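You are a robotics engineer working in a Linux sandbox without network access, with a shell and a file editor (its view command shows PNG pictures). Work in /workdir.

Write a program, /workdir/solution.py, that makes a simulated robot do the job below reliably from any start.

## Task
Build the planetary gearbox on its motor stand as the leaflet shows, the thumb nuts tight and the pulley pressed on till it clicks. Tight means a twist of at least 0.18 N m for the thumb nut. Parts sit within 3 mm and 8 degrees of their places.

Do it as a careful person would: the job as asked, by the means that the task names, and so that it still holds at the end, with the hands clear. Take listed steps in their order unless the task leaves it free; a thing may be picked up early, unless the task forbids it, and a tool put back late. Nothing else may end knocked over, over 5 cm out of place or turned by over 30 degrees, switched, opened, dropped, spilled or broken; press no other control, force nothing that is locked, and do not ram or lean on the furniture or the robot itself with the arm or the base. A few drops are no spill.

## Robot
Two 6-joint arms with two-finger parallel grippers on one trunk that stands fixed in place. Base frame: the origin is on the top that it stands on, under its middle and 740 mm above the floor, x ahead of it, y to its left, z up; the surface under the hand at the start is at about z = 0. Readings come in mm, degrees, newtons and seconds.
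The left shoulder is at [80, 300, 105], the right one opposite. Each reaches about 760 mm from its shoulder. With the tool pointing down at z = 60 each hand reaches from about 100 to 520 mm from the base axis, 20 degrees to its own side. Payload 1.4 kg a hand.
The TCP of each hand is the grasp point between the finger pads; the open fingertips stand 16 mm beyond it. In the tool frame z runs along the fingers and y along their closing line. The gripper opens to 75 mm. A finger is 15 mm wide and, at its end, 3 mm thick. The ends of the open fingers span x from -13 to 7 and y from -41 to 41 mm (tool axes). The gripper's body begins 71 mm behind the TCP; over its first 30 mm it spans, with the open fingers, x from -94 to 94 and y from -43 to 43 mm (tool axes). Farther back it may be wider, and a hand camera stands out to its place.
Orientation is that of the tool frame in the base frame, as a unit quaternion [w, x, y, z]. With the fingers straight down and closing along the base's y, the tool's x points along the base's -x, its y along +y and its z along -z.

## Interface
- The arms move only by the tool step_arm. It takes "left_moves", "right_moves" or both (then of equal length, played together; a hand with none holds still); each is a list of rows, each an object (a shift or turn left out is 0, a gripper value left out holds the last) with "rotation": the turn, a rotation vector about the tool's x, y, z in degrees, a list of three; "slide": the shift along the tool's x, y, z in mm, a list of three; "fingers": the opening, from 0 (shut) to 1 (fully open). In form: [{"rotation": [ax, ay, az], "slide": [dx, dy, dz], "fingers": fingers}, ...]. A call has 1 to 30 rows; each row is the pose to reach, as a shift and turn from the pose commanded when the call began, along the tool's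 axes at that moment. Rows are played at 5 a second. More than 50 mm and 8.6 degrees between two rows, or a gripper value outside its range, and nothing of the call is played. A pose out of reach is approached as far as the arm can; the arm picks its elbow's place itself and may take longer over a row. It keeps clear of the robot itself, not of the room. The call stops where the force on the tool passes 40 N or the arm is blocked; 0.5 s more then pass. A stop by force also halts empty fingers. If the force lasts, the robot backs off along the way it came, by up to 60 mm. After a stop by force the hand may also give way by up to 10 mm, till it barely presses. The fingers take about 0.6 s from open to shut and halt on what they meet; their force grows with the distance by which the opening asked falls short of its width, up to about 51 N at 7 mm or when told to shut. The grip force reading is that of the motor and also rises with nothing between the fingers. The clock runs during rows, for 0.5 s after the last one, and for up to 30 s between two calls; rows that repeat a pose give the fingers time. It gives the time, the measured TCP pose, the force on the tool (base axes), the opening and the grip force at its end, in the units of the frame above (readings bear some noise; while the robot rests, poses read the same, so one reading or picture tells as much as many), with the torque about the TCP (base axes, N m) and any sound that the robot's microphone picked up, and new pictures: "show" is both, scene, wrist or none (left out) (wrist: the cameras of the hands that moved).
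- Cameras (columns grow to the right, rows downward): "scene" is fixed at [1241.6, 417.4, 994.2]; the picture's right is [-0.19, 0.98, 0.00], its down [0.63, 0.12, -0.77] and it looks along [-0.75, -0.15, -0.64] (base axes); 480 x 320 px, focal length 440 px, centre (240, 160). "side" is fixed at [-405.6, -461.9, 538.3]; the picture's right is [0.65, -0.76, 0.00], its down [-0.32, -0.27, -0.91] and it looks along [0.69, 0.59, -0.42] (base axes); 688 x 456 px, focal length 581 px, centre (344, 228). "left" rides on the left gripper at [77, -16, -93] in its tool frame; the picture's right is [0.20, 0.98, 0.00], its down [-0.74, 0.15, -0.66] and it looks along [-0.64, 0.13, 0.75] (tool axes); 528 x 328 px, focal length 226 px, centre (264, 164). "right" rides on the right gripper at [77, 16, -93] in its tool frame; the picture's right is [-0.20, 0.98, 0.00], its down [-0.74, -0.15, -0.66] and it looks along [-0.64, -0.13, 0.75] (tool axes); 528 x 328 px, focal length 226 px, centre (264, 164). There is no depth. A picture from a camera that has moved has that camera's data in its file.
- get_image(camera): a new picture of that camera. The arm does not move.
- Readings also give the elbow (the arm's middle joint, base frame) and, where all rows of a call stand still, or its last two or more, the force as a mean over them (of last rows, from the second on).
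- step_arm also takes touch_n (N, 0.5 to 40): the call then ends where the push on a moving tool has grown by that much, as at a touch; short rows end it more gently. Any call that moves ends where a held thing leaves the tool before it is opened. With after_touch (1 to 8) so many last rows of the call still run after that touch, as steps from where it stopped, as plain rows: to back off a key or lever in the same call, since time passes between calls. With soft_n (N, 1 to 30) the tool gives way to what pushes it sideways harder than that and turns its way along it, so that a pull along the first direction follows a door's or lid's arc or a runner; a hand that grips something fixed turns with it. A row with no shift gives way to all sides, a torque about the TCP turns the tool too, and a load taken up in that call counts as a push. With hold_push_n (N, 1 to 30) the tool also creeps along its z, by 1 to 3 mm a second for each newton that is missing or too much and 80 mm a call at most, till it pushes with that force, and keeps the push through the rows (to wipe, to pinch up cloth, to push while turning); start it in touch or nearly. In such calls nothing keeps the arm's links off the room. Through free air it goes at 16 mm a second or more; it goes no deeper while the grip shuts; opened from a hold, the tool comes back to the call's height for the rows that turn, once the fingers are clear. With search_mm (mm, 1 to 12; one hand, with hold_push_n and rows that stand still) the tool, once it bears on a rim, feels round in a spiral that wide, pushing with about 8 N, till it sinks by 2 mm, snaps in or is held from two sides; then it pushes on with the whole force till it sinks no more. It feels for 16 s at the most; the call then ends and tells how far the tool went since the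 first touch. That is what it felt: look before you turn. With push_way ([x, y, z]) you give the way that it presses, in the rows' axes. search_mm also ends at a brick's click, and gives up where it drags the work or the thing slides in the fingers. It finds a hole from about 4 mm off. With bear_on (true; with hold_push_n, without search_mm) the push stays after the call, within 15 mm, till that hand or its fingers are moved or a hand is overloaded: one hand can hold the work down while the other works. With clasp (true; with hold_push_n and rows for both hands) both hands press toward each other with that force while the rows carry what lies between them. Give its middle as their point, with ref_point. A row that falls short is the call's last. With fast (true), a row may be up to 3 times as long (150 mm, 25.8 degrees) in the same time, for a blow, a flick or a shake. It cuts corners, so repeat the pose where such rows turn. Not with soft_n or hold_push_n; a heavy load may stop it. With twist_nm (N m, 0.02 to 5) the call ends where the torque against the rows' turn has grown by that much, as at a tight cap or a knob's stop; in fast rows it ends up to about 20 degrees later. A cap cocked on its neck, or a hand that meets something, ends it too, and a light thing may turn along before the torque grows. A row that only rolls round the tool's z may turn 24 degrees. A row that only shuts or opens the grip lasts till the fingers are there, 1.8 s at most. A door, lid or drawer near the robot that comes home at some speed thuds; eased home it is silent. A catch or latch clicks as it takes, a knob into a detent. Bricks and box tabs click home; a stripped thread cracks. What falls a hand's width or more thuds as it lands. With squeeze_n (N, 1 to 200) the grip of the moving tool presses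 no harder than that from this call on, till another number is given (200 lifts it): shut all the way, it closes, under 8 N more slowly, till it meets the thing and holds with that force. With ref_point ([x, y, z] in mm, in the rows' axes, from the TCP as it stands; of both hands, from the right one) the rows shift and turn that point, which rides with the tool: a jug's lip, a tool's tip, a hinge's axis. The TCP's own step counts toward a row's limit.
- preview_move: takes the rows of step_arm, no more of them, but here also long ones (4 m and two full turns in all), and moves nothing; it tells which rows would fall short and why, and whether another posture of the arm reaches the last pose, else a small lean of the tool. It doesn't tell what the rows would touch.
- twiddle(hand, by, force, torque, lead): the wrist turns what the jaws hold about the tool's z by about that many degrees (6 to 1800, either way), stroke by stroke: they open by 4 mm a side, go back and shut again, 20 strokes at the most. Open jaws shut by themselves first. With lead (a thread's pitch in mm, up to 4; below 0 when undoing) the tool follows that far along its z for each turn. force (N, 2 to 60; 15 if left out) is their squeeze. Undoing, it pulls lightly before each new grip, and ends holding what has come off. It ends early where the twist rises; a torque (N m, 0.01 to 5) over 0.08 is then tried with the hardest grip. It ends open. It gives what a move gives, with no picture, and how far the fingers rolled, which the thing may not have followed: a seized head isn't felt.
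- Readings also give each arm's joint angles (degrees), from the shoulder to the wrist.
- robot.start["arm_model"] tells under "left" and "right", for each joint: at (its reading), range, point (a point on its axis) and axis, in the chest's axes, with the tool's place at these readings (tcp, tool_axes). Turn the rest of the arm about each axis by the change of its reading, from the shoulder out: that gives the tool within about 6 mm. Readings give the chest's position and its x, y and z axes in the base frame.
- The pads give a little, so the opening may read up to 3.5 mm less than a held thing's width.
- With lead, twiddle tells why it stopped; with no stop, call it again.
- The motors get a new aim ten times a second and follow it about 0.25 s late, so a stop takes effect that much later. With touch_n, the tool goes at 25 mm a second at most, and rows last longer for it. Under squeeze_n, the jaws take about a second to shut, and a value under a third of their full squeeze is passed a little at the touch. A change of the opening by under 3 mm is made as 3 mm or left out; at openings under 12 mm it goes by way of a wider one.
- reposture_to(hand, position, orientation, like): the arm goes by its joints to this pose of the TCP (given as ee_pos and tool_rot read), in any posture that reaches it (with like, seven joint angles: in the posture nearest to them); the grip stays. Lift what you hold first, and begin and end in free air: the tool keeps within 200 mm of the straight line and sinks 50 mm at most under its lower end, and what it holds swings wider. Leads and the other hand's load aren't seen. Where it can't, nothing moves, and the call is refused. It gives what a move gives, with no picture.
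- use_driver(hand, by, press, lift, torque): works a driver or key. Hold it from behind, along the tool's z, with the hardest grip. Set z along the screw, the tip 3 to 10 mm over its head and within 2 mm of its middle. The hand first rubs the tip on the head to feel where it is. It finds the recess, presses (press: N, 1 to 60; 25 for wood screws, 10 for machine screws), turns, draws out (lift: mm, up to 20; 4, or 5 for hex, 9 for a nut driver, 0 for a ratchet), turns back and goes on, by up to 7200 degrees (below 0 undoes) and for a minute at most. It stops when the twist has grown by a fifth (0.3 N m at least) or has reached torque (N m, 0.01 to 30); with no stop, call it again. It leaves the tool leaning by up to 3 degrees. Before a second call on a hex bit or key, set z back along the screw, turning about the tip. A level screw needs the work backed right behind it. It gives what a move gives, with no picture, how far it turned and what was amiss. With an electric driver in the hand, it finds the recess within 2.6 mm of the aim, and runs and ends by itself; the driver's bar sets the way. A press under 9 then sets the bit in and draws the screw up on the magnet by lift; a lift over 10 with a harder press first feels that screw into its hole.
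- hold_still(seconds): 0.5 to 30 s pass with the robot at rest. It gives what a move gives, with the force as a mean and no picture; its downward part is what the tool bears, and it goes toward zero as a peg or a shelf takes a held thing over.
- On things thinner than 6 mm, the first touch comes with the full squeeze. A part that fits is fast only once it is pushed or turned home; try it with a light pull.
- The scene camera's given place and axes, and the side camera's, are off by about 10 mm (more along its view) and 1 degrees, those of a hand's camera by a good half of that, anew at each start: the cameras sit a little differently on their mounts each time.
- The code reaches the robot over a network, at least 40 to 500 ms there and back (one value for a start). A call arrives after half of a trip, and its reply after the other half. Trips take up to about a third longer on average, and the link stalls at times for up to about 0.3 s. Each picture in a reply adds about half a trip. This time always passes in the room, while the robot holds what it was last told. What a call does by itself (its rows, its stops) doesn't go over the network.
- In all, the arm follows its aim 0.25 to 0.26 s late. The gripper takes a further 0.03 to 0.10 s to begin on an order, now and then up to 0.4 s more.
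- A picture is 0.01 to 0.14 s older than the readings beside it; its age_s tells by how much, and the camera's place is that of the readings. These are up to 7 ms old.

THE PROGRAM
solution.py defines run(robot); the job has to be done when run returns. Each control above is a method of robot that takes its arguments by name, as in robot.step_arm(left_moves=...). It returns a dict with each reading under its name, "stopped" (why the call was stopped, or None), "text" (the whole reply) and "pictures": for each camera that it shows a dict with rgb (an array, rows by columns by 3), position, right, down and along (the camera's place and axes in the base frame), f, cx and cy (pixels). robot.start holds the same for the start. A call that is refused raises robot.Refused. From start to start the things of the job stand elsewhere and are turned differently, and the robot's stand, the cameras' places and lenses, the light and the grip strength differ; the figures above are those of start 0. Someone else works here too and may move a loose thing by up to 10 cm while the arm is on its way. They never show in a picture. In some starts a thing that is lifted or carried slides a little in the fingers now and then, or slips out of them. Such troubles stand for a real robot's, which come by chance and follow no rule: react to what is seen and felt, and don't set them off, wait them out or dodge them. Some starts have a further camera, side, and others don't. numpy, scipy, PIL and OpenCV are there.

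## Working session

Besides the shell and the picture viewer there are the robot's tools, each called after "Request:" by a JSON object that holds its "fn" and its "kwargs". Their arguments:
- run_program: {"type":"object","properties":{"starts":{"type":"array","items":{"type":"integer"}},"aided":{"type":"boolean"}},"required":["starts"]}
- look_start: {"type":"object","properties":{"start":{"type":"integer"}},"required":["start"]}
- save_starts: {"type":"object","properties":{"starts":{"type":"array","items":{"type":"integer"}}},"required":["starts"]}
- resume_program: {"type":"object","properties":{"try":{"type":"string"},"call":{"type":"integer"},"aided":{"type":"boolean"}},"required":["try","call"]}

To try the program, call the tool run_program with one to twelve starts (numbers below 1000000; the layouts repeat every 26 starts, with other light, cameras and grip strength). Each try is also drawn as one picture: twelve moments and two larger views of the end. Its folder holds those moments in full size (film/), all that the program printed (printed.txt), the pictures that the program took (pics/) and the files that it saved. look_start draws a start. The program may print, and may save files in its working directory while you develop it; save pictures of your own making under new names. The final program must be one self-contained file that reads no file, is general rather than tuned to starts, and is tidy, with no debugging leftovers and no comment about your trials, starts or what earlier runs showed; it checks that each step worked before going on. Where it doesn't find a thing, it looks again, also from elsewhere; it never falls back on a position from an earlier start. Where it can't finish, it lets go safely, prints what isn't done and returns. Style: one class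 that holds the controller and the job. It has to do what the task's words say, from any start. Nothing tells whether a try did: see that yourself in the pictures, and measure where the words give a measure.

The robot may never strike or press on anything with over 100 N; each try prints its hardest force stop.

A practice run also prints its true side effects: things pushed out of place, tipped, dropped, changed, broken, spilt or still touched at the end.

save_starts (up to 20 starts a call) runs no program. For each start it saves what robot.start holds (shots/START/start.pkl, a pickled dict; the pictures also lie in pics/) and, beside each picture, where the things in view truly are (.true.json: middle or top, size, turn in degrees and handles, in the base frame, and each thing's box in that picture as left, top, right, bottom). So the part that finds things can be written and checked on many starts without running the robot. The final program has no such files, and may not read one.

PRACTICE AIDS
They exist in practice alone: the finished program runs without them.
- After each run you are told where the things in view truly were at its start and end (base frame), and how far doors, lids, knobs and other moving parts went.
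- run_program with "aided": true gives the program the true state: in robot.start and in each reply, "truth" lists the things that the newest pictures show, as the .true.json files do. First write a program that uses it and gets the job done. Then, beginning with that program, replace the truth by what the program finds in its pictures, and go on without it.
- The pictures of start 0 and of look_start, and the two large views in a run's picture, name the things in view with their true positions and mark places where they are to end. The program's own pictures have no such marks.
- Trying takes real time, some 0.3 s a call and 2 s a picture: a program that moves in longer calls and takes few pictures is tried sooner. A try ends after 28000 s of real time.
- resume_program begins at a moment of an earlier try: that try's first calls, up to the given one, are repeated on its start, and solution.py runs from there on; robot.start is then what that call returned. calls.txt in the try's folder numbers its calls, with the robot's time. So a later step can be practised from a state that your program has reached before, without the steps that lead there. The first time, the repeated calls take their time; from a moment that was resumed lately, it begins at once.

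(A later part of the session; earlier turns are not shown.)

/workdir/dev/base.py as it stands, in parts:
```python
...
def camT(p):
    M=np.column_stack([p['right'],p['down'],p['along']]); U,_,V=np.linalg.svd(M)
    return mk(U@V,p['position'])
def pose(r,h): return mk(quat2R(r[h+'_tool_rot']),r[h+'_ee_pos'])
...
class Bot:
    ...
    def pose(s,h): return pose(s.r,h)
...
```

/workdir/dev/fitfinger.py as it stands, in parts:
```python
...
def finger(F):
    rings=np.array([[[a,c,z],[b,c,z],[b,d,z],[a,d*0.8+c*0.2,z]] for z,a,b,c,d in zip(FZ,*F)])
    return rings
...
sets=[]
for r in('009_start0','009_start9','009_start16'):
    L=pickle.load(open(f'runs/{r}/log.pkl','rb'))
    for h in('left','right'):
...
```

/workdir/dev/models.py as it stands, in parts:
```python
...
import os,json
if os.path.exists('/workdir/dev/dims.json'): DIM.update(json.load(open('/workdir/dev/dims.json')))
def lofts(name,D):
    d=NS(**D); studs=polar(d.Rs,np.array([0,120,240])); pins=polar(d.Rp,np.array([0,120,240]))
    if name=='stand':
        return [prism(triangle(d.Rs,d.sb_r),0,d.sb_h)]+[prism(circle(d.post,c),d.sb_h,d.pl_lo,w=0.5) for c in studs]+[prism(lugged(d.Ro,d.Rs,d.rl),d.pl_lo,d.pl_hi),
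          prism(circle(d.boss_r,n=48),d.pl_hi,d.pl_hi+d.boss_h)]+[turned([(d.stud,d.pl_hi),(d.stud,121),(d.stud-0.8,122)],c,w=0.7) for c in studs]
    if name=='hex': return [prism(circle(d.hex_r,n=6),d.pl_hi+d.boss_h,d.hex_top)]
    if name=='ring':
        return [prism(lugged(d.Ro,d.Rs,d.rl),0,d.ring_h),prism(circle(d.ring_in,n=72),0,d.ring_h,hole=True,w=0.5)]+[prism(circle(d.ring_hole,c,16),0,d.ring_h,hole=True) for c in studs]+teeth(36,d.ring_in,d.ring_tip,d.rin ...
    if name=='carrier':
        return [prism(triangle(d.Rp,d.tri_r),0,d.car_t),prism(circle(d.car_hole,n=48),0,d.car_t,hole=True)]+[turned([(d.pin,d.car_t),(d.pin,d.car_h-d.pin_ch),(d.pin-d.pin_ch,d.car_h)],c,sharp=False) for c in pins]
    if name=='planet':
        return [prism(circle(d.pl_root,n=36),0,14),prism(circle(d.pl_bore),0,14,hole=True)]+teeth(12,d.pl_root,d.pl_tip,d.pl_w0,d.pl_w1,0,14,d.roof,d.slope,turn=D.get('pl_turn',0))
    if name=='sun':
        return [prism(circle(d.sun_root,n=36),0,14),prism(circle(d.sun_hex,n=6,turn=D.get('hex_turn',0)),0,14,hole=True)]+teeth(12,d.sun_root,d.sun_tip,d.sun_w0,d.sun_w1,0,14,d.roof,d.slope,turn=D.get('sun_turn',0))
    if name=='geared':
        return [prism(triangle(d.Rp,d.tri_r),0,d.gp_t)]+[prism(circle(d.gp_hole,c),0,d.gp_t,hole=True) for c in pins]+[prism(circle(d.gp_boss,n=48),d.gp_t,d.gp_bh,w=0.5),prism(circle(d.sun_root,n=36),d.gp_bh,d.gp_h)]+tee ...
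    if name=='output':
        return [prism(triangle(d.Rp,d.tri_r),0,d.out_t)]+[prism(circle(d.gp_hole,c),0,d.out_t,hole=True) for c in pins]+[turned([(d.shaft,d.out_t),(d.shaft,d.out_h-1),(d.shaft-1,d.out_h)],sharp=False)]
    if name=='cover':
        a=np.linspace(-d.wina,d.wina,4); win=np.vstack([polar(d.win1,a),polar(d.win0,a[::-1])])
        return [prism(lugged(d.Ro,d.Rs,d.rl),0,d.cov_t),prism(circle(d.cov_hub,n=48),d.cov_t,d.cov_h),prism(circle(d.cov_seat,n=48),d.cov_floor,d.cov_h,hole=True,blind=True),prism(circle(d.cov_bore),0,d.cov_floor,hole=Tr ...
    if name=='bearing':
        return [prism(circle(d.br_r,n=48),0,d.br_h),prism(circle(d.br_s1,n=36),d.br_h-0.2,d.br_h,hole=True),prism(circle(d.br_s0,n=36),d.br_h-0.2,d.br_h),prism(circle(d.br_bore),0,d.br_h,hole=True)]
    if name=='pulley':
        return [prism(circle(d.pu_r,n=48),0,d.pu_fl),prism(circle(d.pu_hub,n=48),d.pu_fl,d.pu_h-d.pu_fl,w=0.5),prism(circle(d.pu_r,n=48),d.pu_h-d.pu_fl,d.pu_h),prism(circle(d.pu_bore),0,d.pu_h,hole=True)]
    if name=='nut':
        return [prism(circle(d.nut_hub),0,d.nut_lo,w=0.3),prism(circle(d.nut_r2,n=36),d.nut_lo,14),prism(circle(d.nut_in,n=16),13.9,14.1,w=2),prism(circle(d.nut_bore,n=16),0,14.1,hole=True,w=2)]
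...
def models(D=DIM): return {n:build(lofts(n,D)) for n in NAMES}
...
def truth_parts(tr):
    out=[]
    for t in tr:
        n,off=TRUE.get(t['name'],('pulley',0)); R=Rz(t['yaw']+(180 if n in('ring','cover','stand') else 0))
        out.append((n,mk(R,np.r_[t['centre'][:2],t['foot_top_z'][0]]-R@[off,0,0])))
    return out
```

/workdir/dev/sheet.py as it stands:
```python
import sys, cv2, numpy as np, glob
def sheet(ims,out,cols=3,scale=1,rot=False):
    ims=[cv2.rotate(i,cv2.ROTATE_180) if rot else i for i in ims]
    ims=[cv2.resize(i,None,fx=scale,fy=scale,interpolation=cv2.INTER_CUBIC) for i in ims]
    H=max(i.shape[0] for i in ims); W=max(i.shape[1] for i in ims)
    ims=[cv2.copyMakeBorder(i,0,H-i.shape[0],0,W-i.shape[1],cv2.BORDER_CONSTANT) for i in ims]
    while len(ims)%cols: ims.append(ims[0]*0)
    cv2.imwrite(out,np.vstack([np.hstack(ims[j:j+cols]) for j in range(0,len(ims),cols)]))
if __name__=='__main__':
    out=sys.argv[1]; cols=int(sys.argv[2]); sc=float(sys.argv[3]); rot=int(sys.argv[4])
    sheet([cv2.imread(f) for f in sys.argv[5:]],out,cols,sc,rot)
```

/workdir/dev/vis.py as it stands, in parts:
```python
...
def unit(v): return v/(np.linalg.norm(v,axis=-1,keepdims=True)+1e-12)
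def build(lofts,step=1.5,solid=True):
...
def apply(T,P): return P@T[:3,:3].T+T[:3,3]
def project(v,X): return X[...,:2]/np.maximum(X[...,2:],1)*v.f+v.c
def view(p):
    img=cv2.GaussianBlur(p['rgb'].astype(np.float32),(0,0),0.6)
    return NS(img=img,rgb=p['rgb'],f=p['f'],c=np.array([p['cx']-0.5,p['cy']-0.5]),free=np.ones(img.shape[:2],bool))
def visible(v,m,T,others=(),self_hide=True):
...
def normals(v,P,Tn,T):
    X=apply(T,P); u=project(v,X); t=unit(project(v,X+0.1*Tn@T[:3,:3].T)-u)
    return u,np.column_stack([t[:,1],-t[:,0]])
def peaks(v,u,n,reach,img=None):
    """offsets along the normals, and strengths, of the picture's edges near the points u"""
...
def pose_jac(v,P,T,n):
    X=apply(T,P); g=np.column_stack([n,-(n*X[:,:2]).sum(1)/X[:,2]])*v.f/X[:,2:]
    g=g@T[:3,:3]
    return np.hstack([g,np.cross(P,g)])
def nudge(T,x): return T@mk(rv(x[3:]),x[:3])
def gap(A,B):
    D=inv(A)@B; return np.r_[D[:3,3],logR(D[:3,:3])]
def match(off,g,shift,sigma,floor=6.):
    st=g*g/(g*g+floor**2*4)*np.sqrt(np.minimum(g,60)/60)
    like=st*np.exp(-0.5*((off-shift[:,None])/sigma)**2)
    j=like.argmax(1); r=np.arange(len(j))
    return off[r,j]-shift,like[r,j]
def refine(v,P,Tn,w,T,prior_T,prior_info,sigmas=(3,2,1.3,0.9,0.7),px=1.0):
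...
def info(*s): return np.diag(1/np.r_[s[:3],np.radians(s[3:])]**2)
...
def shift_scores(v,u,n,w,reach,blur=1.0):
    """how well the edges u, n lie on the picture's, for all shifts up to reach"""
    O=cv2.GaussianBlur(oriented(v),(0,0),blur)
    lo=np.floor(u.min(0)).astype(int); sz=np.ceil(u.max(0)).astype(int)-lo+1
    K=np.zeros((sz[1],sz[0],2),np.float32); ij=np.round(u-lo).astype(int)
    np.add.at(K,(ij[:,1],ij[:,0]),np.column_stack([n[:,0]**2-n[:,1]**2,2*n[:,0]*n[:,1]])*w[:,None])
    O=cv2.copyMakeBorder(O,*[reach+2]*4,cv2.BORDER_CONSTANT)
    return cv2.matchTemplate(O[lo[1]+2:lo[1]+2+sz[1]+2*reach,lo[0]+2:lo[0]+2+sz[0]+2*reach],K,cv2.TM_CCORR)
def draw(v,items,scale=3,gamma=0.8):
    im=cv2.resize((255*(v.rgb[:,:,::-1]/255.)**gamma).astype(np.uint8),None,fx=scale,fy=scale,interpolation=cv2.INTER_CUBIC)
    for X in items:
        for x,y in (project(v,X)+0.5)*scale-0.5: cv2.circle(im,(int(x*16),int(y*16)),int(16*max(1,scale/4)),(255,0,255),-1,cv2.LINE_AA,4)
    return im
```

View /workdir/view/a.png

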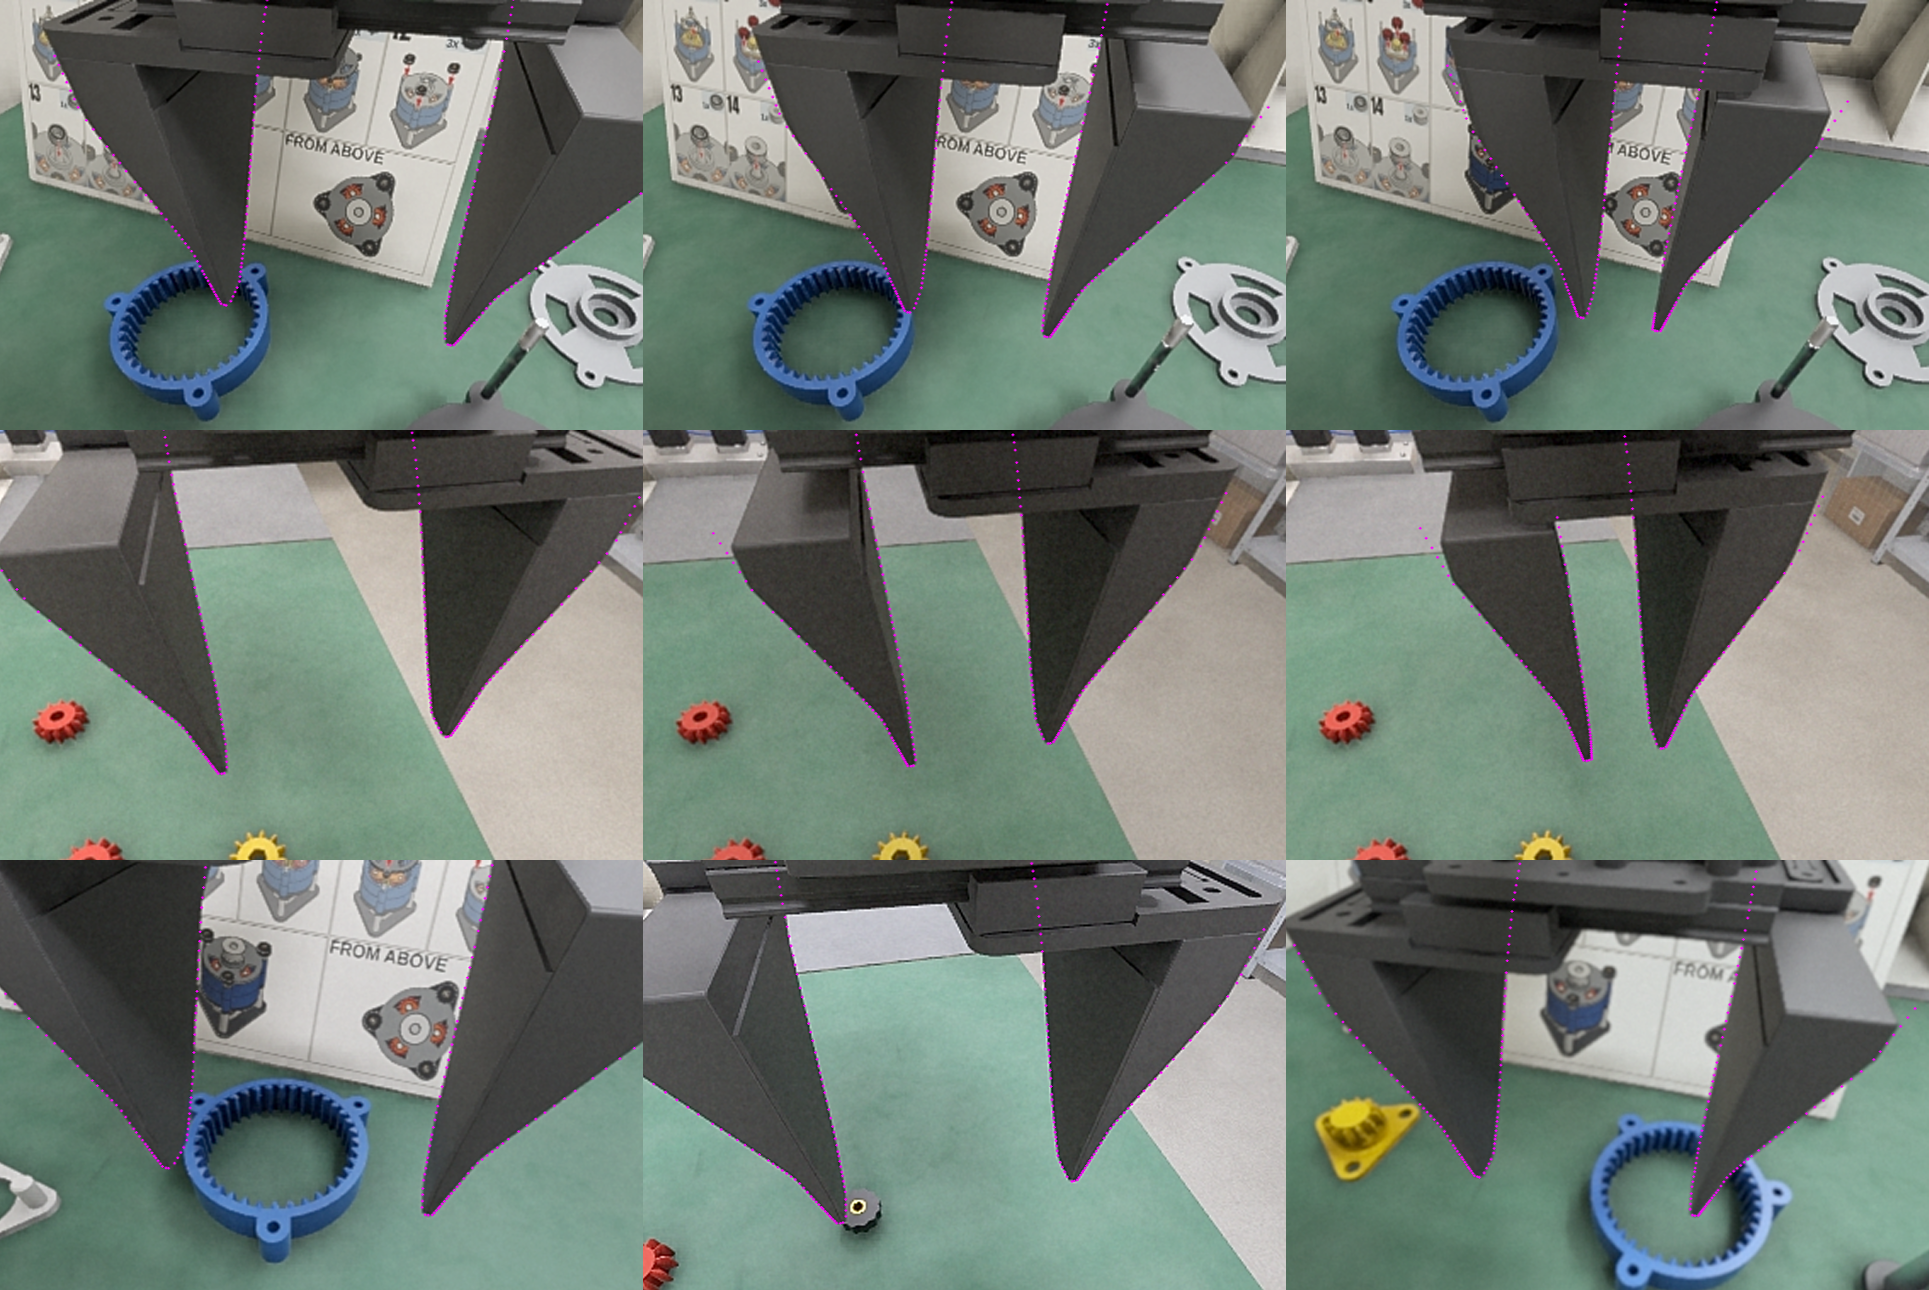

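```bash
cd /workdir; python3 - <<'E'
import pickle,sys,numpy as np
sys.path.insert(0,'dev')
G=pickle.load(open('dev/geo.pkl','rb'))
print(type(G),G[0].keys()); e=G[0]
print({k:(v if k!='rgb' else v.shape) for k,v in e['pic'].items()})
print(e['r'])
print(e['truth'][:2])
print([(i,g.get('start'),g['tag'],g['h'][0]) for i,g in enumerate(G)])
d=pickle.load(open('shots/0/start.pkl','rb')); print(d.keys()); print(d['arm_model']['left'])
E
cat shots/0/pics/000_scene.true.json | head -c 900; ls shots/0/pics
```

```text
<class 'list'> dict_keys(['tag', 'h', 'pic', 'r', 'cmd', 'truth', 'run'])
{'position': array([207.7, 372.3, 168.9]), 'right': array([-0.3264,  0.9445,  0.0368]), 'down': array([0.8372, 0.2708, 0.4751]), 'along': array([ 0.4387,  0.1859, -0.8792]), 'f': 226.4, 'cx': 264.0, 'cy': 164.0, 'age_s': 0.097, 'rgb': (328, 528, 3)}
{'stopped': None, 'time_s': 5.2, 'left_ee_pos': [258.7, 394.8, 61.2], 'left_tool_rot': [-0.112, -0.065, 0.992, -0.011], 'left_ft_force': [0.3, 0.4, 1.6], 'left_mean force': [0.01, -0.35, 1.94], 'left_moment': [-0.07, 0.0, 0.01], 'left_width': 75.0, 'left_grip_force': 0.1, 'left_joint angles': [-21.0, 11.7, 0.0, 110.0, 70.9, 92.5, -13.1], 'left_elbow': [129.0, 326.1, 363.9], 'right_ee_pos': [399.1, -294.8, 121.0], 'right_tool_rot': [-0.009, -0.01, 1.0, 0.007], 'right_ft_force': [0.0, -0.3, 0.2], 'right_mean force': [-0.06, 0.21, -0.07], 'right_moment': [0.01, -0.05, -0.04], 'right_width': 75.0, 'right_grip_force': 0.0, 'right_joint angles': [0.5, 26.0, 0.0, 73.7, 81.3, 89.2, -0.5], 'right_elbow': [196.0, -299.0, 342.1], 'chest position': [0.0, -0.0, 105.0], 'chest axes': [[1.0, 0.0, 0.0], [0.0, 1.0, 0.0], [0.0, 0.0, 1.0]], 'truth': [{'name': 'gearbox motor stand', 'centre': [331.0, 153.0, 61.0], 'size': [127.0, 132.0, 122.0], 'yaw': 114.0, 'tilt':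 0, 'foot_top_z': [0.0, 122.0]}, {'name': 'planet carrier', 'centre': [253.0, 536.0, 12.0], 'size': [63.0, 70.0, 23.0], 'yaw': 26.0, 'tilt': 0, 'foot_top_z': [0.0, 23.0]}, {'name': 'sun gear', 'centre': [206.0, 160.0, 7.0], 'size': [35.0, 35.0, 14.0], 'yaw': 91.0, 'tilt': 0, 'foot_top_z': [0.0, 14.0]}, {'name': 'planet gear', 'centre': [135.0, -35.0, 7.0], 'size': [34.0, 34.0, 14.0], 'yaw': -115.0, 'tilt': 0, 'foot_top_z': [0.0, 14.0]}, {'name': 'planet gear', 'centre': [149.0, -220.0, 7.0], 'size': [34.0, 34.0, 14.0], 'yaw': -5.0, 'tilt': 0, 'foot_top_z': [0.0, 14.0]}, {'name': 'planet gear', 'centre': [449.0, -128.0, 7.0], 'size': [34.0, 34.0, 14.0], 'yaw': 22.0, 'tilt': 0, 'foot_top_z': [0.0, 14.0]}, {'name': 'ring gear', 'centre': [473.0, 332.0, 12.0], 'size': [119.0, 116.0, 24.0], 'yaw': -104.0, 'tilt': 0, 'foot_top_z': [0.0, 25.0]}, {'name': 'geared carrier plate', 'centre': [418.0, 656.0, 12.0], 'size': [63.0, 70.0, 24.0], 'yaw': -168.0, 'tilt': 0, 'foot_top_z': [0.0, 24.0]}, {'name': 'planet carrier', 'centre': [386.0, 472.0, 12.0], 'size': [63.0, 70.0, 23.0], 'yaw': 170.0, 'tilt': 0, 'foot_top_z': [0.0, 23.0]}, {'name': 'planet gear', 'centre': [325.0, 299.0, 7.0], 'size': [34.0, 34.0, 14.0], 'yaw': -119.0, 'tilt': 0, 'foot_top_z': [0.0, 14.0]}, {'name': 'planet gear', 'centre': [121.0, 42.0, 7.0], 'size': [34.0, 34.0, 14.0], 'yaw': -85.0, 'tilt': 0, 'foot_top_z': [0.0, 14.0]}, {'name': 'planet gear', 'centre': [494.0, -19.0, 7.0], 'size': [34.0, 34.0, 14.0], 'yaw': -109.0, 'tilt': 0, 'foot_top_z': [0.0, 14.0]}, {'name': 'ring gear', 'centre': [257.0, 397.0, 12.0], 'size': [119.0, 116.0, 24.0], 'yaw': -179.0, 'tilt': 0, 'foot_top_z': [0.0, 25.0]}, {'name': 'output plate', 'centre': [244.0, 664.0, 18.0], 'size': [63.0, 70.0, 36.0], 'yaw': 148.0, 'tilt': 0, 'foot_top_z':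 [0.0, 36.0]}, {'name': 'gearbox cover', 'centre': [385.0, -25.0, 7.0], 'size': [119.0, 116.0, 13.0], 'yaw': -87.0, 'tilt': 0, 'foot_top_z': [0.0, 13.0]}, {'name': 'ball bearing', 'centre': [49.0, -90.0, 5.0], 'size': [32.0, 32.0, 9.0], 'yaw': -70.0, 'tilt': 0, 'foot_top_z': [0.0, 9.0]}]}
[{'name': 'gearbox motor stand', 'centre': [331.0, 153.0, 61.0], 'size': [127.0, 132.0, 122.0], 'yaw': 114.0, 'tilt': 0, 'foot_top_z': [0.0, 122.0]}, {'name': 'planet carrier', 'centre': [253.0, 536.0, 12.0], 'size': [63.0, 70.0, 23.0], 'yaw': 26.0, 'tilt': 0, 'foot_top_z': [0.0, 23.0]}]
[(0, None, 'ring', 'l'), (1, None, 'ring', 'l'), (2, None, 'ring', 'l'), (3, None, 'ring', 'l'), (4, None, 'planet', 'l'), (5, None, 'planet', 'l'), (6, None, 'planet', 'l'), (7, None, 'planet', 'l'), (8, None, 'sun', 'l'), (9, None, 'sun', 'l'), (10, None, 'sun', 'l'), (11, None, 'sun', 'l'), (12, None, 'stand', 'l'), (13, None, 'stand', 'l'), (14, None, 'stand', 'l'), (15, None, 'stand', 'l'), (16, None, 'stand', 'l'), (17, None, 'cover', 'r'), (18, None, 'cover', 'r'), (19, None, 'cover', 'r'), (20, None, 'cover', 'r'), (21, None, 'planet', 'r'), (22, None, 'planet', 'r'), (23, None, 'planet', 'r'), (24, None, 'planet', 'r'), (25, None, 'pulley', 'r'), (26, None, 'pulley', 'r'), (27, None, 'pulley', 'r'), (28, None, 'pulley', 'r'), (29, None, 'nut', 'r'), (30, None, 'nut', 'r'), (31, None, 'nut', 'r'), (32, None, 'nut', 'r'), (33, None, 'output', 'l'), (34, None, 'output', 'l'), (35, None, 'output', 'l'), (36, None, 'output', 'l'), (37, None, 'carrier', 'l'), (38, None, 'carrier', 'l'), (39, None, 'carrier', 'l'), (40, None, 'carrier', 'l'), (41, None, 'bearing', 'l'), (42, None, 'bearing', 'l'), (43, None, 'bearing', 'l'), (44, None, 'geared', 'l'), (45, None, 'geared', 'l'), (46, None, 'geared', 'l'),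 (47, None, 'geared', 'l'), (48, None, 'stand', 'l'), (49, None, 'stand', 'l'), (50, None, 'stand', 'l'), (51, None, 'stand', 'l'), (52, None, 'stand', 'l')]
dict_keys(['stopped', 'text', 'time_s', 'left_ee_pos', 'left_tool_rot', 'left_ft_force', 'left_moment', 'left_width', 'left_grip_force', 'left_joint angles', 'left_elbow', 'right_ee_pos', 'right_tool_rot', 'right_ft_force', 'right_moment', 'right_width', 'right_grip_force', 'right_joint angles', 'right_elbow', 'chest position', 'chest axes', 'pictures', 'arm_model'])
{'at': [0.57, 25.12, 0.0, 73.37, 81.73, 89.26, 0.65], 'range': [[-148.0, 173.0], [-88.0, 118.0], [0.0, 0.0], [2.0, 175.0], [-88.0, 88.0], [2.0, 178.0], [-118.0, 118.0]], 'point': [[60.0, 300.0, -40.9], [80.0, 299.8, 0.0], [80.0, 299.8, 0.0], [192.1, 298.7, 239.1], [443.2, 296.2, 262.2], [482.4, 295.8, 188.1], [442.8, 295.7, 152.9]], 'axis': [[0.0, 0.0, -1.0], [0.01, 1.0, 0.0], [0.0, 0.0, 0.0], [0.01, 1.0, 0.0], [0.01, 1.0, 0.0], [0.9999, -0.01, -0.0039], [0.004, 0.0129, 0.9999]], 'slides': [False, False, False, False, False, False, False], 'tcp': [398.3, 294.0, 22.1], 'tool_axes': [[-1.0, -0.0013, 0.0041], [-0.0014, 0.9999, -0.0129], [-0.004, -0.0129, -0.9999]]}
{"time_s": 0.0, "things": [{"name": "gearbox motor stand", "centre": [256.0, 202.0, 61.0], "size": [127.0, 132.0, 122.0], "yaw": 69.0, "tilt": 0, "foot_top_z": [0.0, 122.0], "box": [213, 160, 237, 212]}, {"name": "planet carrier", "centre": [101.0, 621.0, 12.0], "size": [63.0, 70.0, 23.0], "yaw": 119.0, "tilt": 0, "foot_top_z": [0.0, 23.0], "box": [349, 170, 371, 188]}, {"name": "sun gear", "centre": [295.0, -263.0, 7.0], "size": [35.0, 35.0, 14.0], "yaw": 133.0, "tilt": 0, "foot_top_z": [0.0, 14.0], "box": [84, 177, 95, 186]}, {"name": "planet gear", "centre": [190.0, -99.0, 7.0], "size": [34.0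, 34.0, 14.0], "yaw": -130.0, "tilt": 0, "foot_top_z": [0.0, 14.0], "box": [143, 163, 153, 172]}, {"name": "planet gear", "centre": [288.0, 81.0, 7.0], "size": [34.0, 34.0, 14.0], "yaw": -3.0, "tilt": 0, "foot_top_z": [0.0, 14.0], "box": [186, 189, 197, 199]}, {"name": "planet gear", "centre": [33000_left.json
000_left.png
000_left.true.json
000_right.json
000_right.png
000_right.true.json
000_scene.json
000_scene.png
000_scene.true.json
000_side.json
000_side.png
000_side.true.json
```

```bash
cd /workdir; cat > dev/hand.py <<'E'
from models import *
FZ=np.array([-62,-50,-35,-20,-8,0,6,11,16.])
FING=np.load('/workdir/dev/finger.npy')
def finger_rings(w,F=FING):
    R=np.array([[[a,c,z],[b,c,z],[b,d,z],[a,d*0.8+c*0.2,z]] for z,a,b,c,d in zip(FZ,*F)])+[0,w/2,0]
    return R,(R*[1,-1,1])[:,::-1]
def finger_edges(w,eye):
    out=[]
    for S in finger_rings(w):
        nxt=np.roll(S,-1,1); Fn=unit(np.cross(nxt[:-1]-S[:-1]+nxt[1:]-S[1:],S[1:]-S[:-1]+nxt[1:]-nxt[:-1]))
        for k in range(1,len(S)-1):
            for i in range(4):
                for t in np.linspace(0.1,0.9,7 if k<4 else 4):
                    p=S[k,i]*(1-t)+S[k+1,i]*t; d=eye-p
                    if (Fn[k,i]@d>0)!=(Fn[k,i-1]@d>0): out.append(np.r_[p,unit(S[k+1,i]-S[k,i])])
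        for i in range(4):
            for t in ((0.2,0.4,0.6,0.8) if i%2==0 else (0.35,0.65)):
                p=S[-1,i]*(1-t)+nxt[-1,i]*t
                if Fn[-1,i]@(eye-p)>0: out.append(np.r_[p,unit(nxt[-1,i]-S[-1,i])])
    out=np.array(out); return out[:,:3],out[:,3:]
def hand_eye(pics,X0):
    """pics: list of (view,width)"""
    v,w=pics[0]; best=None
    for dz in np.arange(-24,25,3):
        X=X0@mk(p=(0,0,dz)); P,Tn=finger_edges(w,X[:3,3]); k=P[:,2]>-35
        u,n=normals(v,P[k],Tn[k],inv(X)); ok=(u>2).all(1)&(u<(525,325)).all(1)
        S=shift_scores(v,u[ok],n[ok],np.ones(ok.sum()),30,1.5); y,x=np.unravel_index(S.argmax(),S.shape)
        if best is None or S.max()>best[0]: best=(S.max(),X@mk(p=(-(x-30)*(115-dz)/226,-(y-30)*(115-dz)/226,0)))
    T=inv(best[1])
    prior=lambda T: gap(X0,inv(T))/np.r_[4,4,9,[0.007]*3]
    for sg in (4,3,2,1.5,1,.8,.8):
        e=prior(T); J=np.array([(prior(nudge(T,1e-4*np.eye(6)[j]))-e)/1e-4 for j in range(6)]).T
        H=J.T@J; b=-J.T@e
        for v,w in pics:
            P,Tn=finger_edges(w,inv(T)[:3,3]); u,n=normals(v,P,Tn,T); ok=(u>2).all(1)&(u<(525,325)).all(1)
            off,g=peaks(v,u,n,np.ceil(2.5*sg)); r,like=match(off,g,np.zeros(len(u)),sg); like*=ok
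            J=pose_jac(v,P,T,n); H=H+(J.T*like)@J; b=b+J.T@(like*r)
        T=nudge(T,np.linalg.solve(H,b))
    return inv(T),like.sum()/ok.sum()
def mask_hand(v,X,w):
    M=np.zeros(v.free.shape,np.uint8); T=inv(X)
    def fill(P): cv2.fillConvexPoly(M,cv2.convexHull(np.round(np.clip(project(v,apply(T,P)),-3000,3000)).astype(np.int32)),1)
    for S in finger_rings(w):
        for k in range(len(S)-1): fill(S[k:k+2].reshape(-1,3))
    fill(np.array([[x,y,z] for x in(-94,14) for y in(-70,70) for z in(-100,-56)],float))
    v.free=cv2.dilate(M,np.ones((5,5),np.uint8))==0
    return v
E
cat > dev/initgeo.py <<'E'
from hand import *
from sheet import sheet
G=pickle.load(open('dev/geo.pkl','rb'))
for r in ('009_start0',):
    for e in pickle.load(open(f'runs/{r}/log.pkl','rb')):
        print(e['tag'],e['h'],e['truth'] is not None,end='; ')
        if e['tag']=='bearing': e['run']=r; G.append(e)
M=models(); HE={}
for e in G:
    st=e['run'].split('start')[-1].split('/')[0]; h=e['h']; e['st']=st
    if (st,h) not in HE:
        X0=inv(pose(e['r'],h))@camT(e['pic'])
        HE[st,h]=hand_eye([(view(g['pic']),75) for g in G if g['run']==e['run'] and g['h']==h][:6],X0); print(st,h,gap(X0,HE[st,h][0])*[1,1,1,57.3,57.3,57.3],HE[st,h][1])
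    e['X']=HE[st,h][0]
TR={}
for e in G:
    L=TR.setdefault(e['st'],[])
    for t in e['truth']:
        if not any(np.linalg.norm(np.subtract(t['centre'],s['centre']))<8 for s in L): L.append(t)
ims=[]
for i,e in enumerate(G):
    v=mask_hand(view(e['pic']),e['X'],75); C=pose(e['r'],e['h'])@e['X']; parts=truth_parts(TR[e['st']])
    def edges(T,parts):
        Ps,Ts,ws=[],[],[]
        for n,W in parts:
            if np.linalg.norm((T@W)[:3,3])>450: continue
            m=M[n]; j=visible(v,m,T@W); Ps.append(apply(W,m.P[j])); Ts.append(m.T[j]@W[:3,:3].T); ws.append(m.w[j]*np.minimum(1,150/np.linalg.norm((T@W)[:3,3])))
        return np.vstack(Ps),np.vstack(Ts),np.hstack(ws)
    best=None
    P,Tn,w=edges(inv(C),parts)
    if len(P)<30: e['C']=None; continue
    cands=[]
    for dz in(-12,-6,0,6,12):
      for roll in(-5,-2.5,0,2.5,5):
        C1=C@mk(Rz(roll),(0,0,dz)); u,n=normals(v,P,Tn,inv(C1)); ok=(u>2).all(1)&(u<(525,325)).all(1)
        S=shift_scores(v,u[ok],n[ok],w[ok],45,1.5); y,x=np.unravel_index(S.argmax(),S.shape)
        cands.append((S.max(),C1@mk(rv([(y-45)/226/1.1,-(x-45)/226/1.1,0]))))
    for _,C1 in sorted(cands,key=lambda c:-c[0])[:4]:
        T=inv(C1)
        for sig in((6,4,3),(3,2,1.3,1)):
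            P,Tn,w=edges(T,parts); O=mk(p=C[:3,3])
            T,H,sc=refine(v,apply(inv(O),P),Tn,w,T@O,inv(C)@O,info(10,10,10,3,3,3),sig); T=T@inv(O)
        if best is None or sc>best[0]: best=(sc,T)
    e['C']=inv(best[1]); e['score']=best[0]
    D=gap(pose(e['r'],e['h']),e['C']@inv(e['X']))
    print(i,e['tag'],e['st'],round(best[0],2),D*[1,1,1,57.3,57.3,57.3])
    ims.append(draw(v,[apply(best[1],edges(best[1],parts)[0])[::3]],1)); 
pickle.dump((G,TR),open('dev/geo2.pkl','wb'))
sheet(ims,'view/a.png',7,0.55,1)
E
time python3 dev/initgeo.py
```

```text
fingers left True; fingers left True; fingers left True; fingers left True; fingers left True; fingers right True; fingers right True; fingers right True; fingers right True; fingers right True; bearing right True; bearing right True; bearing right True; bearing right True; hand left True; hand side True; hand left True; hand side True; hand left True; hand side True; hand left True; hand side True; hand left True; hand side True; 1 left [-6.66 -2.85 16.51  0.3   0.04 -0.19] 0.5532138361430439
1 right [-1.37  2.72  3.54 -0.04 -0.35  0.18] 0.803758030033263
2 left [-5.44  2.59 -5.67 -0.07 -0.06 -0.11] 0.4323971587986808
14 left [ 2.66 -1.07  4.29 -0.51  0.42  0.22] 0.8773478819739129
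0 right [ 4.68 -1.57 -0.67  0.3  -0.17 -0.65] 0.8583435399019894
0 ring 1 0.5 [-4.16  1.5   1.28  2.25 -3.01 -2.56]
1 ring 1 0.51 [-7.09 -0.41 -2.21  3.21 -0.03 -2.32]
2 ring 1 0.51 [-0.53  0.1   0.21 -0.5  -3.25 -2.6 ]
3 ring 1 0.57 [-3.78  3.1  -4.05  1.77 -2.24 -2.53]
4 planet 1 0.52 [-1.54  0.34  0.66  1.53 -2.97 -2.69]
5 planet 1 0.51 [-5.55  0.33 -4.41  3.06 -0.07 -2.48]
6 planet 1 0.51 [-0.74 -1.6  -2.43 -0.56 -2.81 -2.37]
7 planet 1 0.56 [-4.44  1.25 -7.13  1.78 -2.11 -2.26]
8 sun 1 0.57 [-2.77 -9.31  0.3   1.17 -2.14 -2.65]
9 sun 1 0.47 [ 1.33 -4.66 -1.5   2.49 -0.79 -2.41]
10 sun 1 0.56 [-8.61 -5.45  0.81 -0.6  -2.25 -2.58]
11 sun 1 0.59 [-2.66 -8.34 -5.74  1.   -2.09 -1.77]
12 stand 1 0.59 [ 2.21 -4.33 -2.5   2.02 -1.69 -1.27]
13 stand 1 0.59 [ 3.87 -8.28 -3.94  2.07 -1.07 -2.6 ]
14 stand 1 0.63 [-8.99 -7.73 -3.3  -0.65 -1.91 -2.98]
15 stand 1 0.7 [-4.19 -7.74 -7.12  0.35 -2.13 -2.47]
16 stand 1 0.56 [-7.55 -2.22 -8.39  0.07 -3.07 -0.89]
17 cover 1 0.63 [-3.2  -3.38  0.92  2.34  0.15  4.36]
18 cover 1 0.63 [ 5.41  5.21  1.75 -0.44  2.96  3.76]
19 cover 1 0.65 [-2.58 -4.65  2.41  1.72 -0.11  3.38]
20 cover 1 0.57 [ 6.27 -3.23  1.45  1.66  1.95  3.71]
21 planet 1 0.47 [-4.86 -2.51  6.35 -1.76 -2.26 -0.27]
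22 planet 1 0.63 [ 4.87  2.86  0.17 -0.42  2.18  3.68]
23 planet 1 0.53 [-5.58 -2.25  4.42  0.23  2.43  3.16]
24 planet 1 0.57 [ 3.38 -1.92  1.27  1.23  1.52  3.18]
25 pulley 1 0.66 [-6.98  1.1   9.92 -1.94  2.13  3.46]
26 pulley 1 0.73 [ 5.13  0.37 -2.68 -0.34  2.83  3.47]
27 pulley 1 0.7 [-34.7    7.5    0.48   2.64  -0.78  -9.89]
28 pulley 1 0.68 [ 3.98 -5.44 -1.82  0.92  1.7   3.69]
29 nut 1 0.72 [ 3.81 -4.42  1.21  1.33  1.26  3.25]
30 nut 1 0.64 [ 6.8   4.34  0.33 -0.28  3.03  3.7 ]
31 nut 1 0.61 [-4.91 -4.2  -0.66  2.39  0.47  3.03]
32 nut 1 0.7 [ 6.53 -4.1   2.12  0.98  1.56  3.31]
33 output 2 0.59 [-3.79 -2.66 -3.1   2.09  0.56 -0.89]
34 output 2 0.64 [ 0.98 -3.33 -2.58  0.21  1.96 -1.34]
35 output 2 0.52 [-3.33 -1.88 -1.14  2.22 -0.35 -1.1 ]
36 output 2 0.58 [ 1.26 -3.43  1.31  1.43  1.43 -1.23]
37 carrier 2 0.66 [-3.07 -6.42 -2.95  2.16  0.28 -1.09]
38 carrier 2 0.71 [ 4.76 -3.54 -0.85  1.07  2.07 -0.85]
39 carrier 2 0.59 [-4.86 -5.01 -0.32  1.98 -0.86 -1.19]
40 carrier 2 0.66 [ 4.13 -7.32  0.13  1.16  1.13 -1.61]
41 bearing 2 0.53 [-1.17 -1.41 -1.31  1.3   1.16 -1.45]
42 bearing 2 0.45 [ 0.54 -1.8   0.51  1.99  0.11 -1.24]
43 bearing 2 0.48 [ 2.44 -4.08  1.25  0.88  0.5  -1.73]
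44 geared 14 0.53 [-3.31  1.67 -0.04  0.14 -1.05  3.27]
45 geared 14 0.56 [-1.32  0.74 -0.99  0.6   0.31  3.44]
46 geared 14 0.55 [-2.45  1.51  0.41  0.3  -0.29  3.43]
47 geared 14 0.54 [-0.7   0.97  0.3   0.4  -0.33  3.53]
48 stand 14 0.57 [ 0.87  0.24 -0.58  0.46 -0.34  3.57]
49 stand 14 0.54 [ 1.91 -1.01 -1.1   0.35 -0.34  3.49]
50 stand 14 0.61 [-5.42 -1.85 -0.91 -0.51 -0.17  3.37]
51 stand 14 0.57 [-1.82 -1.92 -1.54  0.19 -0.29  3.5 ]
52 stand 14 0.59 [-3.51 -0.64 -2.52 -0.27 -0.64  3.25]
53 bearing 0 0.57 [-6.76 -4.85  2.55  3.4  -0.65  3.57]
54 bearing 0 0.49 [ 8.47  0.5   1.7  -1.06  3.71  2.41]
55 bearing 0 0.56 [-4.   -4.59  3.46  3.52  0.47  2.59]
56 bearing 0 0.67 [ 4.99 -6.79  5.22  2.35  2.82  2.47]
real	0m33.947s
user	0m34.110s
sys	0m0.475s
```

```bash
cd /workdir; cat > dev/fitdims.py <<'E'
from hand import *
from sheet import sheet
import sys
G,TR=pickle.load(open('dev/geo2.pkl','rb'))
G=[e for i,e in enumerate(G) if e['C'] is not None and i not in(21,27)]
D=dict(DIM)
for k in('ring_turn','pl_turn','sun_turn','hex_turn','gp_turn'): D.setdefault(k,0.)
parts={s:[[n,W,W.copy()] for n,W in truth_parts(t)] for s,t in TR.items()}
if os.path.exists('dev/geo3.pkl'):
    Cs,parts=pickle.load(open('dev/geo3.pkl','rb'))
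    for e,C in zip(G,Cs): e['C']=C
for e in G: e['v']=mask_hand(view(e['pic']),e['X'],75)
keys=[k for k in D if k not in('hex_r','hex_top')]; nD=len(keys)
idx={}; N=nD
for s in parts:
    for j in range(len(parts[s])): idx[s,j]=N; N+=3
for e in G: e['ix']=N; N+=6
for it,sg in enumerate(eval(sys.argv[1])):
    M=models(D); dP={}
    for n in NAMES:
        dP[n]={}
        for k in keys:
            for h in(1e-5,-1e-5):
                m=build(lofts(n,{**D,k:D[k]+h}),solid=False)
                if len(m.P)==len(M[n].P):
                    if np.abs(m.P-M[n].P).max()>1e-9: dP[n][keys.index(k)]=(m.P-M[n].P)/h
                    break
    H=np.zeros((N,N)); b=np.zeros(N); sc={}
    for e in G:
        v=e['v']; T=inv(e['C']); e['draw']=[]
        near=[(j,n,W) for j,(n,W,_) in enumerate(parts[e['st']]) if np.linalg.norm((T@W)[:3,3])<400]
        for j,n,W in near:
            m=M[n]; A=T@W; i=visible(v,m,A,[(M[n2],T@W2) for j2,n2,W2 in near if j2!=j and n2=='stand'])
            if len(i)<15: continue
            u,nn=normals(v,m.P[i],m.T[i],A); off,g=peaks(v,u,nn,np.ceil(2.5*sg)); r,like=match(off,g,np.zeros(len(u)),sg)
            dist=np.linalg.norm(A[:3,3]); w=m.w[i]*like*min(1,(140/dist))**2*(0.3 if e['st']=='2' else 1)
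            if dist<220: sc.setdefault(n,[]).append((m.w[i]*like).sum()/m.w[i].sum()); e['draw'].append((n,apply(A,m.P[i]),dist))
            Jp=pose_jac(v,m.P[i],A,nn); Jc=pose_jac(v,apply(A,m.P[i]),np.eye(4),nn)
            ks=list(dP[n]); Jd=np.array([(dP[n][k][i]*Jp[:,:3]).sum(1) for k in ks]).T
            if dist>220: Jd=Jd*0
            J=np.hstack([Jd,Jp[:,[0,1,5]],-Jc]); ix=np.r_[ks,idx[e['st'],j]+np.arange(3),e['ix']+np.arange(6)]
            H[np.ix_(ix,ix)]+=(J.T*w)@J; b[ix]+=J.T@(w*r)
        ix=e['ix']+np.arange(6); H[ix,ix]+=np.r_[[0.05]*3,[2000]*3]
    for (s,j),i0 in idx.items():
        n,W,W0=parts[s][j]; ix=i0+np.arange(3); w=np.array([20,20,1/np.radians(0.25)**2]); H[ix,ix]+=w; b[ix]-=w*gap(W0,W)[[0,1,5]]
    H[np.arange(nD),np.arange(nD)]+=np.array([0.2 if 'turn' in k or k=='wina' else 2 for k in keys])
    x=np.linalg.solve(H,b); sd=np.sqrt(np.diag(np.linalg.inv(H)))
    for i,k in enumerate(keys): D[k]+=x[i]*1.3
    for (s,j),i0 in idx.items(): parts[s][j][1]=nudge(parts[s][j][1],np.r_[x[i0:i0+2],0,0,0,x[i0+2]])
    for e in G: e['C']=nudge(e['C'],x[e['ix']:e['ix']+6])
    print(it,{n:round(float(np.mean(s)),2) for n,s in sc.items()})
print(', '.join(f'{k}={D[k]:.2f}({sd[i]:.2f})' for i,k in enumerate(keys)))
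json.dump(D,open('dev/dims.json','w')); pickle.dump(([e['C'] for e in G],parts),open('dev/geo3.pkl','wb'))
pickle.dump([(e['pic'],e['draw'],e['st']) for e in G],open('dev/draw.pkl','wb'))
E
cat > dev/showfit.py <<'E'
from hand import *
from sheet import sheet
import sys
L=pickle.load(open('dev/draw.pkl','rb')); ims=[]
size=int(sys.argv[1]); k=int(sys.argv[2])
for name in sys.argv[3:]:
    c=sorted([(d+100*(st=='2'),i,j) for i,(p,dr,st) in enumerate(L) for j,(n,X,d) in enumerate(dr) if n==name and len(X)>0.6*max(len(X2) for _,dr2,_ in L for n2,X2,_ in dr2 if n2==name)])[:k]
    for _,i,j in c:
        v=view(L[i][0]); X=L[i][1][j][1]; u=project(v,X); lo=np.maximum(u.min(0)-5,0).astype(int); hi=(u.max(0)+6).astype(int); s=size/max(hi-lo)
        S=int(np.ceil(s))
        for items in([],[X]):
            im=draw(v,items,S,0.7)[lo[1]*S:hi[1]*S,lo[0]*S:hi[0]*S]; ims.append(cv2.resize(im,None,fx=s/S,fy=s/S,interpolation=cv2.INTER_AREA))
sheet(ims,'view/a.png',4,1,1)
E
rm -f dev/dims.json dev/geo3.pkl; time python3 dev/fitdims.py '[2.5,2.5,2,2,2,1.5,1.5,1.5,1.2,1.2,1,1,1,.8,.8]'; python3 dev/showfit.py 450 2 planet sun nut bearing
```

```text
0 {'planet': 0.61, 'ring': 0.53, 'carrier': 0.85, 'stand': 0.57, 'sun': 0.8, 'cover': 0.82, 'output': 0.77, 'geared': 0.82, 'bearing': 0.79}
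1 {'planet': 0.62, 'ring': 0.56, 'carrier': 0.86, 'stand': 0.62, 'sun': 0.83, 'cover': 0.89, 'output': 0.79, 'geared': 0.84, 'bearing': 0.84}
2 {'planet': 0.59, 'ring': 0.55, 'carrier': 0.86, 'stand': 0.61, 'sun': 0.81, 'cover': 0.88, 'output': 0.78, 'geared': 0.83, 'bearing': 0.84}
3 {'planet': 0.6, 'ring': 0.55, 'carrier': 0.87, 'stand': 0.61, 'sun': 0.81, 'cover': 0.88, 'output': 0.78, 'geared': 0.83, 'bearing': 0.84}
4 {'planet': 0.6, 'ring': 0.56, 'carrier': 0.86, 'stand': 0.61, 'sun': 0.8, 'cover': 0.88, 'output': 0.78, 'geared': 0.83, 'bearing': 0.84}
5 {'planet': 0.55, 'ring': 0.53, 'carrier': 0.85, 'stand': 0.59, 'sun': 0.79, 'cover': 0.86, 'output': 0.77, 'geared': 0.81, 'bearing': 0.83}
6 {'planet': 0.56, 'ring': 0.53, 'carrier': 0.85, 'stand': 0.59, 'sun': 0.78, 'cover': 0.86, 'output': 0.81, 'geared': 0.81, 'bearing': 0.83}
7 {'planet': 0.56, 'ring': 0.53, 'carrier': 0.85, 'stand': 0.59, 'sun': 0.78, 'cover': 0.86, 'output': 0.77, 'geared': 0.8, 'bearing': 0.83}
8 {'planet': 0.52, 'ring': 0.52, 'carrier': 0.84, 'stand': 0.57, 'sun': 0.76, 'cover': 0.84, 'output': 0.79, 'geared': 0.78, 'bearing': 0.82}
9 {'planet': 0.52, 'ring': 0.51, 'carrier': 0.84, 'stand': 0.57, 'sun': 0.77, 'cover': 0.85, 'output': 0.76, 'geared': 0.78, 'bearing': 0.82}
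10 {'planet': 0.49, 'ring': 0.5, 'carrier': 0.82, 'stand': 0.55, 'sun': 0.75, 'cover': 0.83, 'output': 0.77, 'geared': 0.76, 'bearing': 0.82}
11 {'planet': 0.49, 'ring': 0.5, 'carrier': 0.82, 'stand': 0.55, 'sun': 0.75, 'cover': 0.83, 'output': 0.74, 'geared': 0.76, 'bearing': 0.82}
12 {'planet': 0.49, 'ring': 0.5, 'carrier': 0.82, 'stand': 0.56, 'sun': 0.75, 'cover': 0.83, 'output': 0.74, 'geared': 0.76, 'bearing': 0.82}
13 {'planet': 0.45, 'ring': 0.48, 'carrier': 0.8, 'stand': 0.54, 'sun': 0.72, 'cover': 0.81, 'output': 0.75, 'geared': 0.73, 'bearing': 0.8}
14 {'planet': 0.45, 'ring': 0.48, 'carrier': 0.8, 'stand': 0.55, 'sun': 0.72, 'cover': 0.81, 'output': 0.72, 'geared': 0.73, 'bearing': 0.8}
Rs=58.02(0.05), Ro=53.06(0.04), rl=8.12(0.03), sb_r=15.96(0.14), sb_h=7.62(0.42), post=7.06(0.12), pl_lo=48.02(0.22), pl_hi=55.81(0.14), boss_r=17.65(0.30), boss_h=4.26(0.32), stud=2.71(0.06), ring_h=24.29(0.11), ring_in=47.84(0.05), ring_tip=43.05(0.06), ring_hole=3.25(0.05), ring_w0=4.73(0.12), ring_w1=1.92(0.15), ring_roof=0.71(0.12), Rp=30.10(0.06), tri_r=9.29(0.04), car_t=4.34(0.25), car_hole=18.10(0.10), pin=5.02(0.15), car_h=23.23(0.48), pin_ch=1.39(0.55), pl_root=11.97(0.04), pl_tip=16.96(0.04), pl_bore=5.00(0.05), pl_w0=1.51(0.19), pl_w1=7.35(0.13), roof=3.09(0.09), slope=7.96(0.31), sun_root=12.00(0.04), sun_tip=17.35(0.08), sun_hex=5.81(0.08), sun_w0=4.55(0.20), sun_w1=1.69(0.22), gp_t=3.76(0.19), gp_hole=5.04(0.04), gp_boss=18.15(0.10), gp_bh=6.02(0.46), gp_h=22.91(0.22), out_t=3.90(0.21), out_h=35.47(0.41), shaft=7.01(0.20), cov_t=4.90(0.09), cov_hub=21.03(0.05), cov_h=12.92(0.12), cov_seat=16.22(0.06), cov_bore=8.85(0.07), cov_floor=4.99(0.15), cov_hole=3.29(0.06), win0=21.03(0.12), win1=42.84(0.06), wina=26.67(0.10), br_r=16.10(0.06), br_h=9.08(0.18), br_bore=7.36(0.08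), br_s0=9.96(0.07), br_s1=13.27(0.06), pu_r=20.00(0.71), pu_h=20.00(0.71), pu_bore=6.50(0.71), pu_hub=17.00(0.71), pu_fl=1.50(0.71), nut_r=12.50(0.71), nut_r2=11.50(0.71), nut_lo=5.00(0.71), nut_hub=7.00(0.71), nut_in=4.50(0.71), nut_bore=3.00(0.71), ring_turn=-0.01(0.06), pl_turn=-0.35(0.19), sun_turn=-0.39(0.35), hex_turn=-0.61(1.61), gp_turn=-0.12(0.32)
real	1m1.006s
user	1m2.236s
sys	0m0.439s
```

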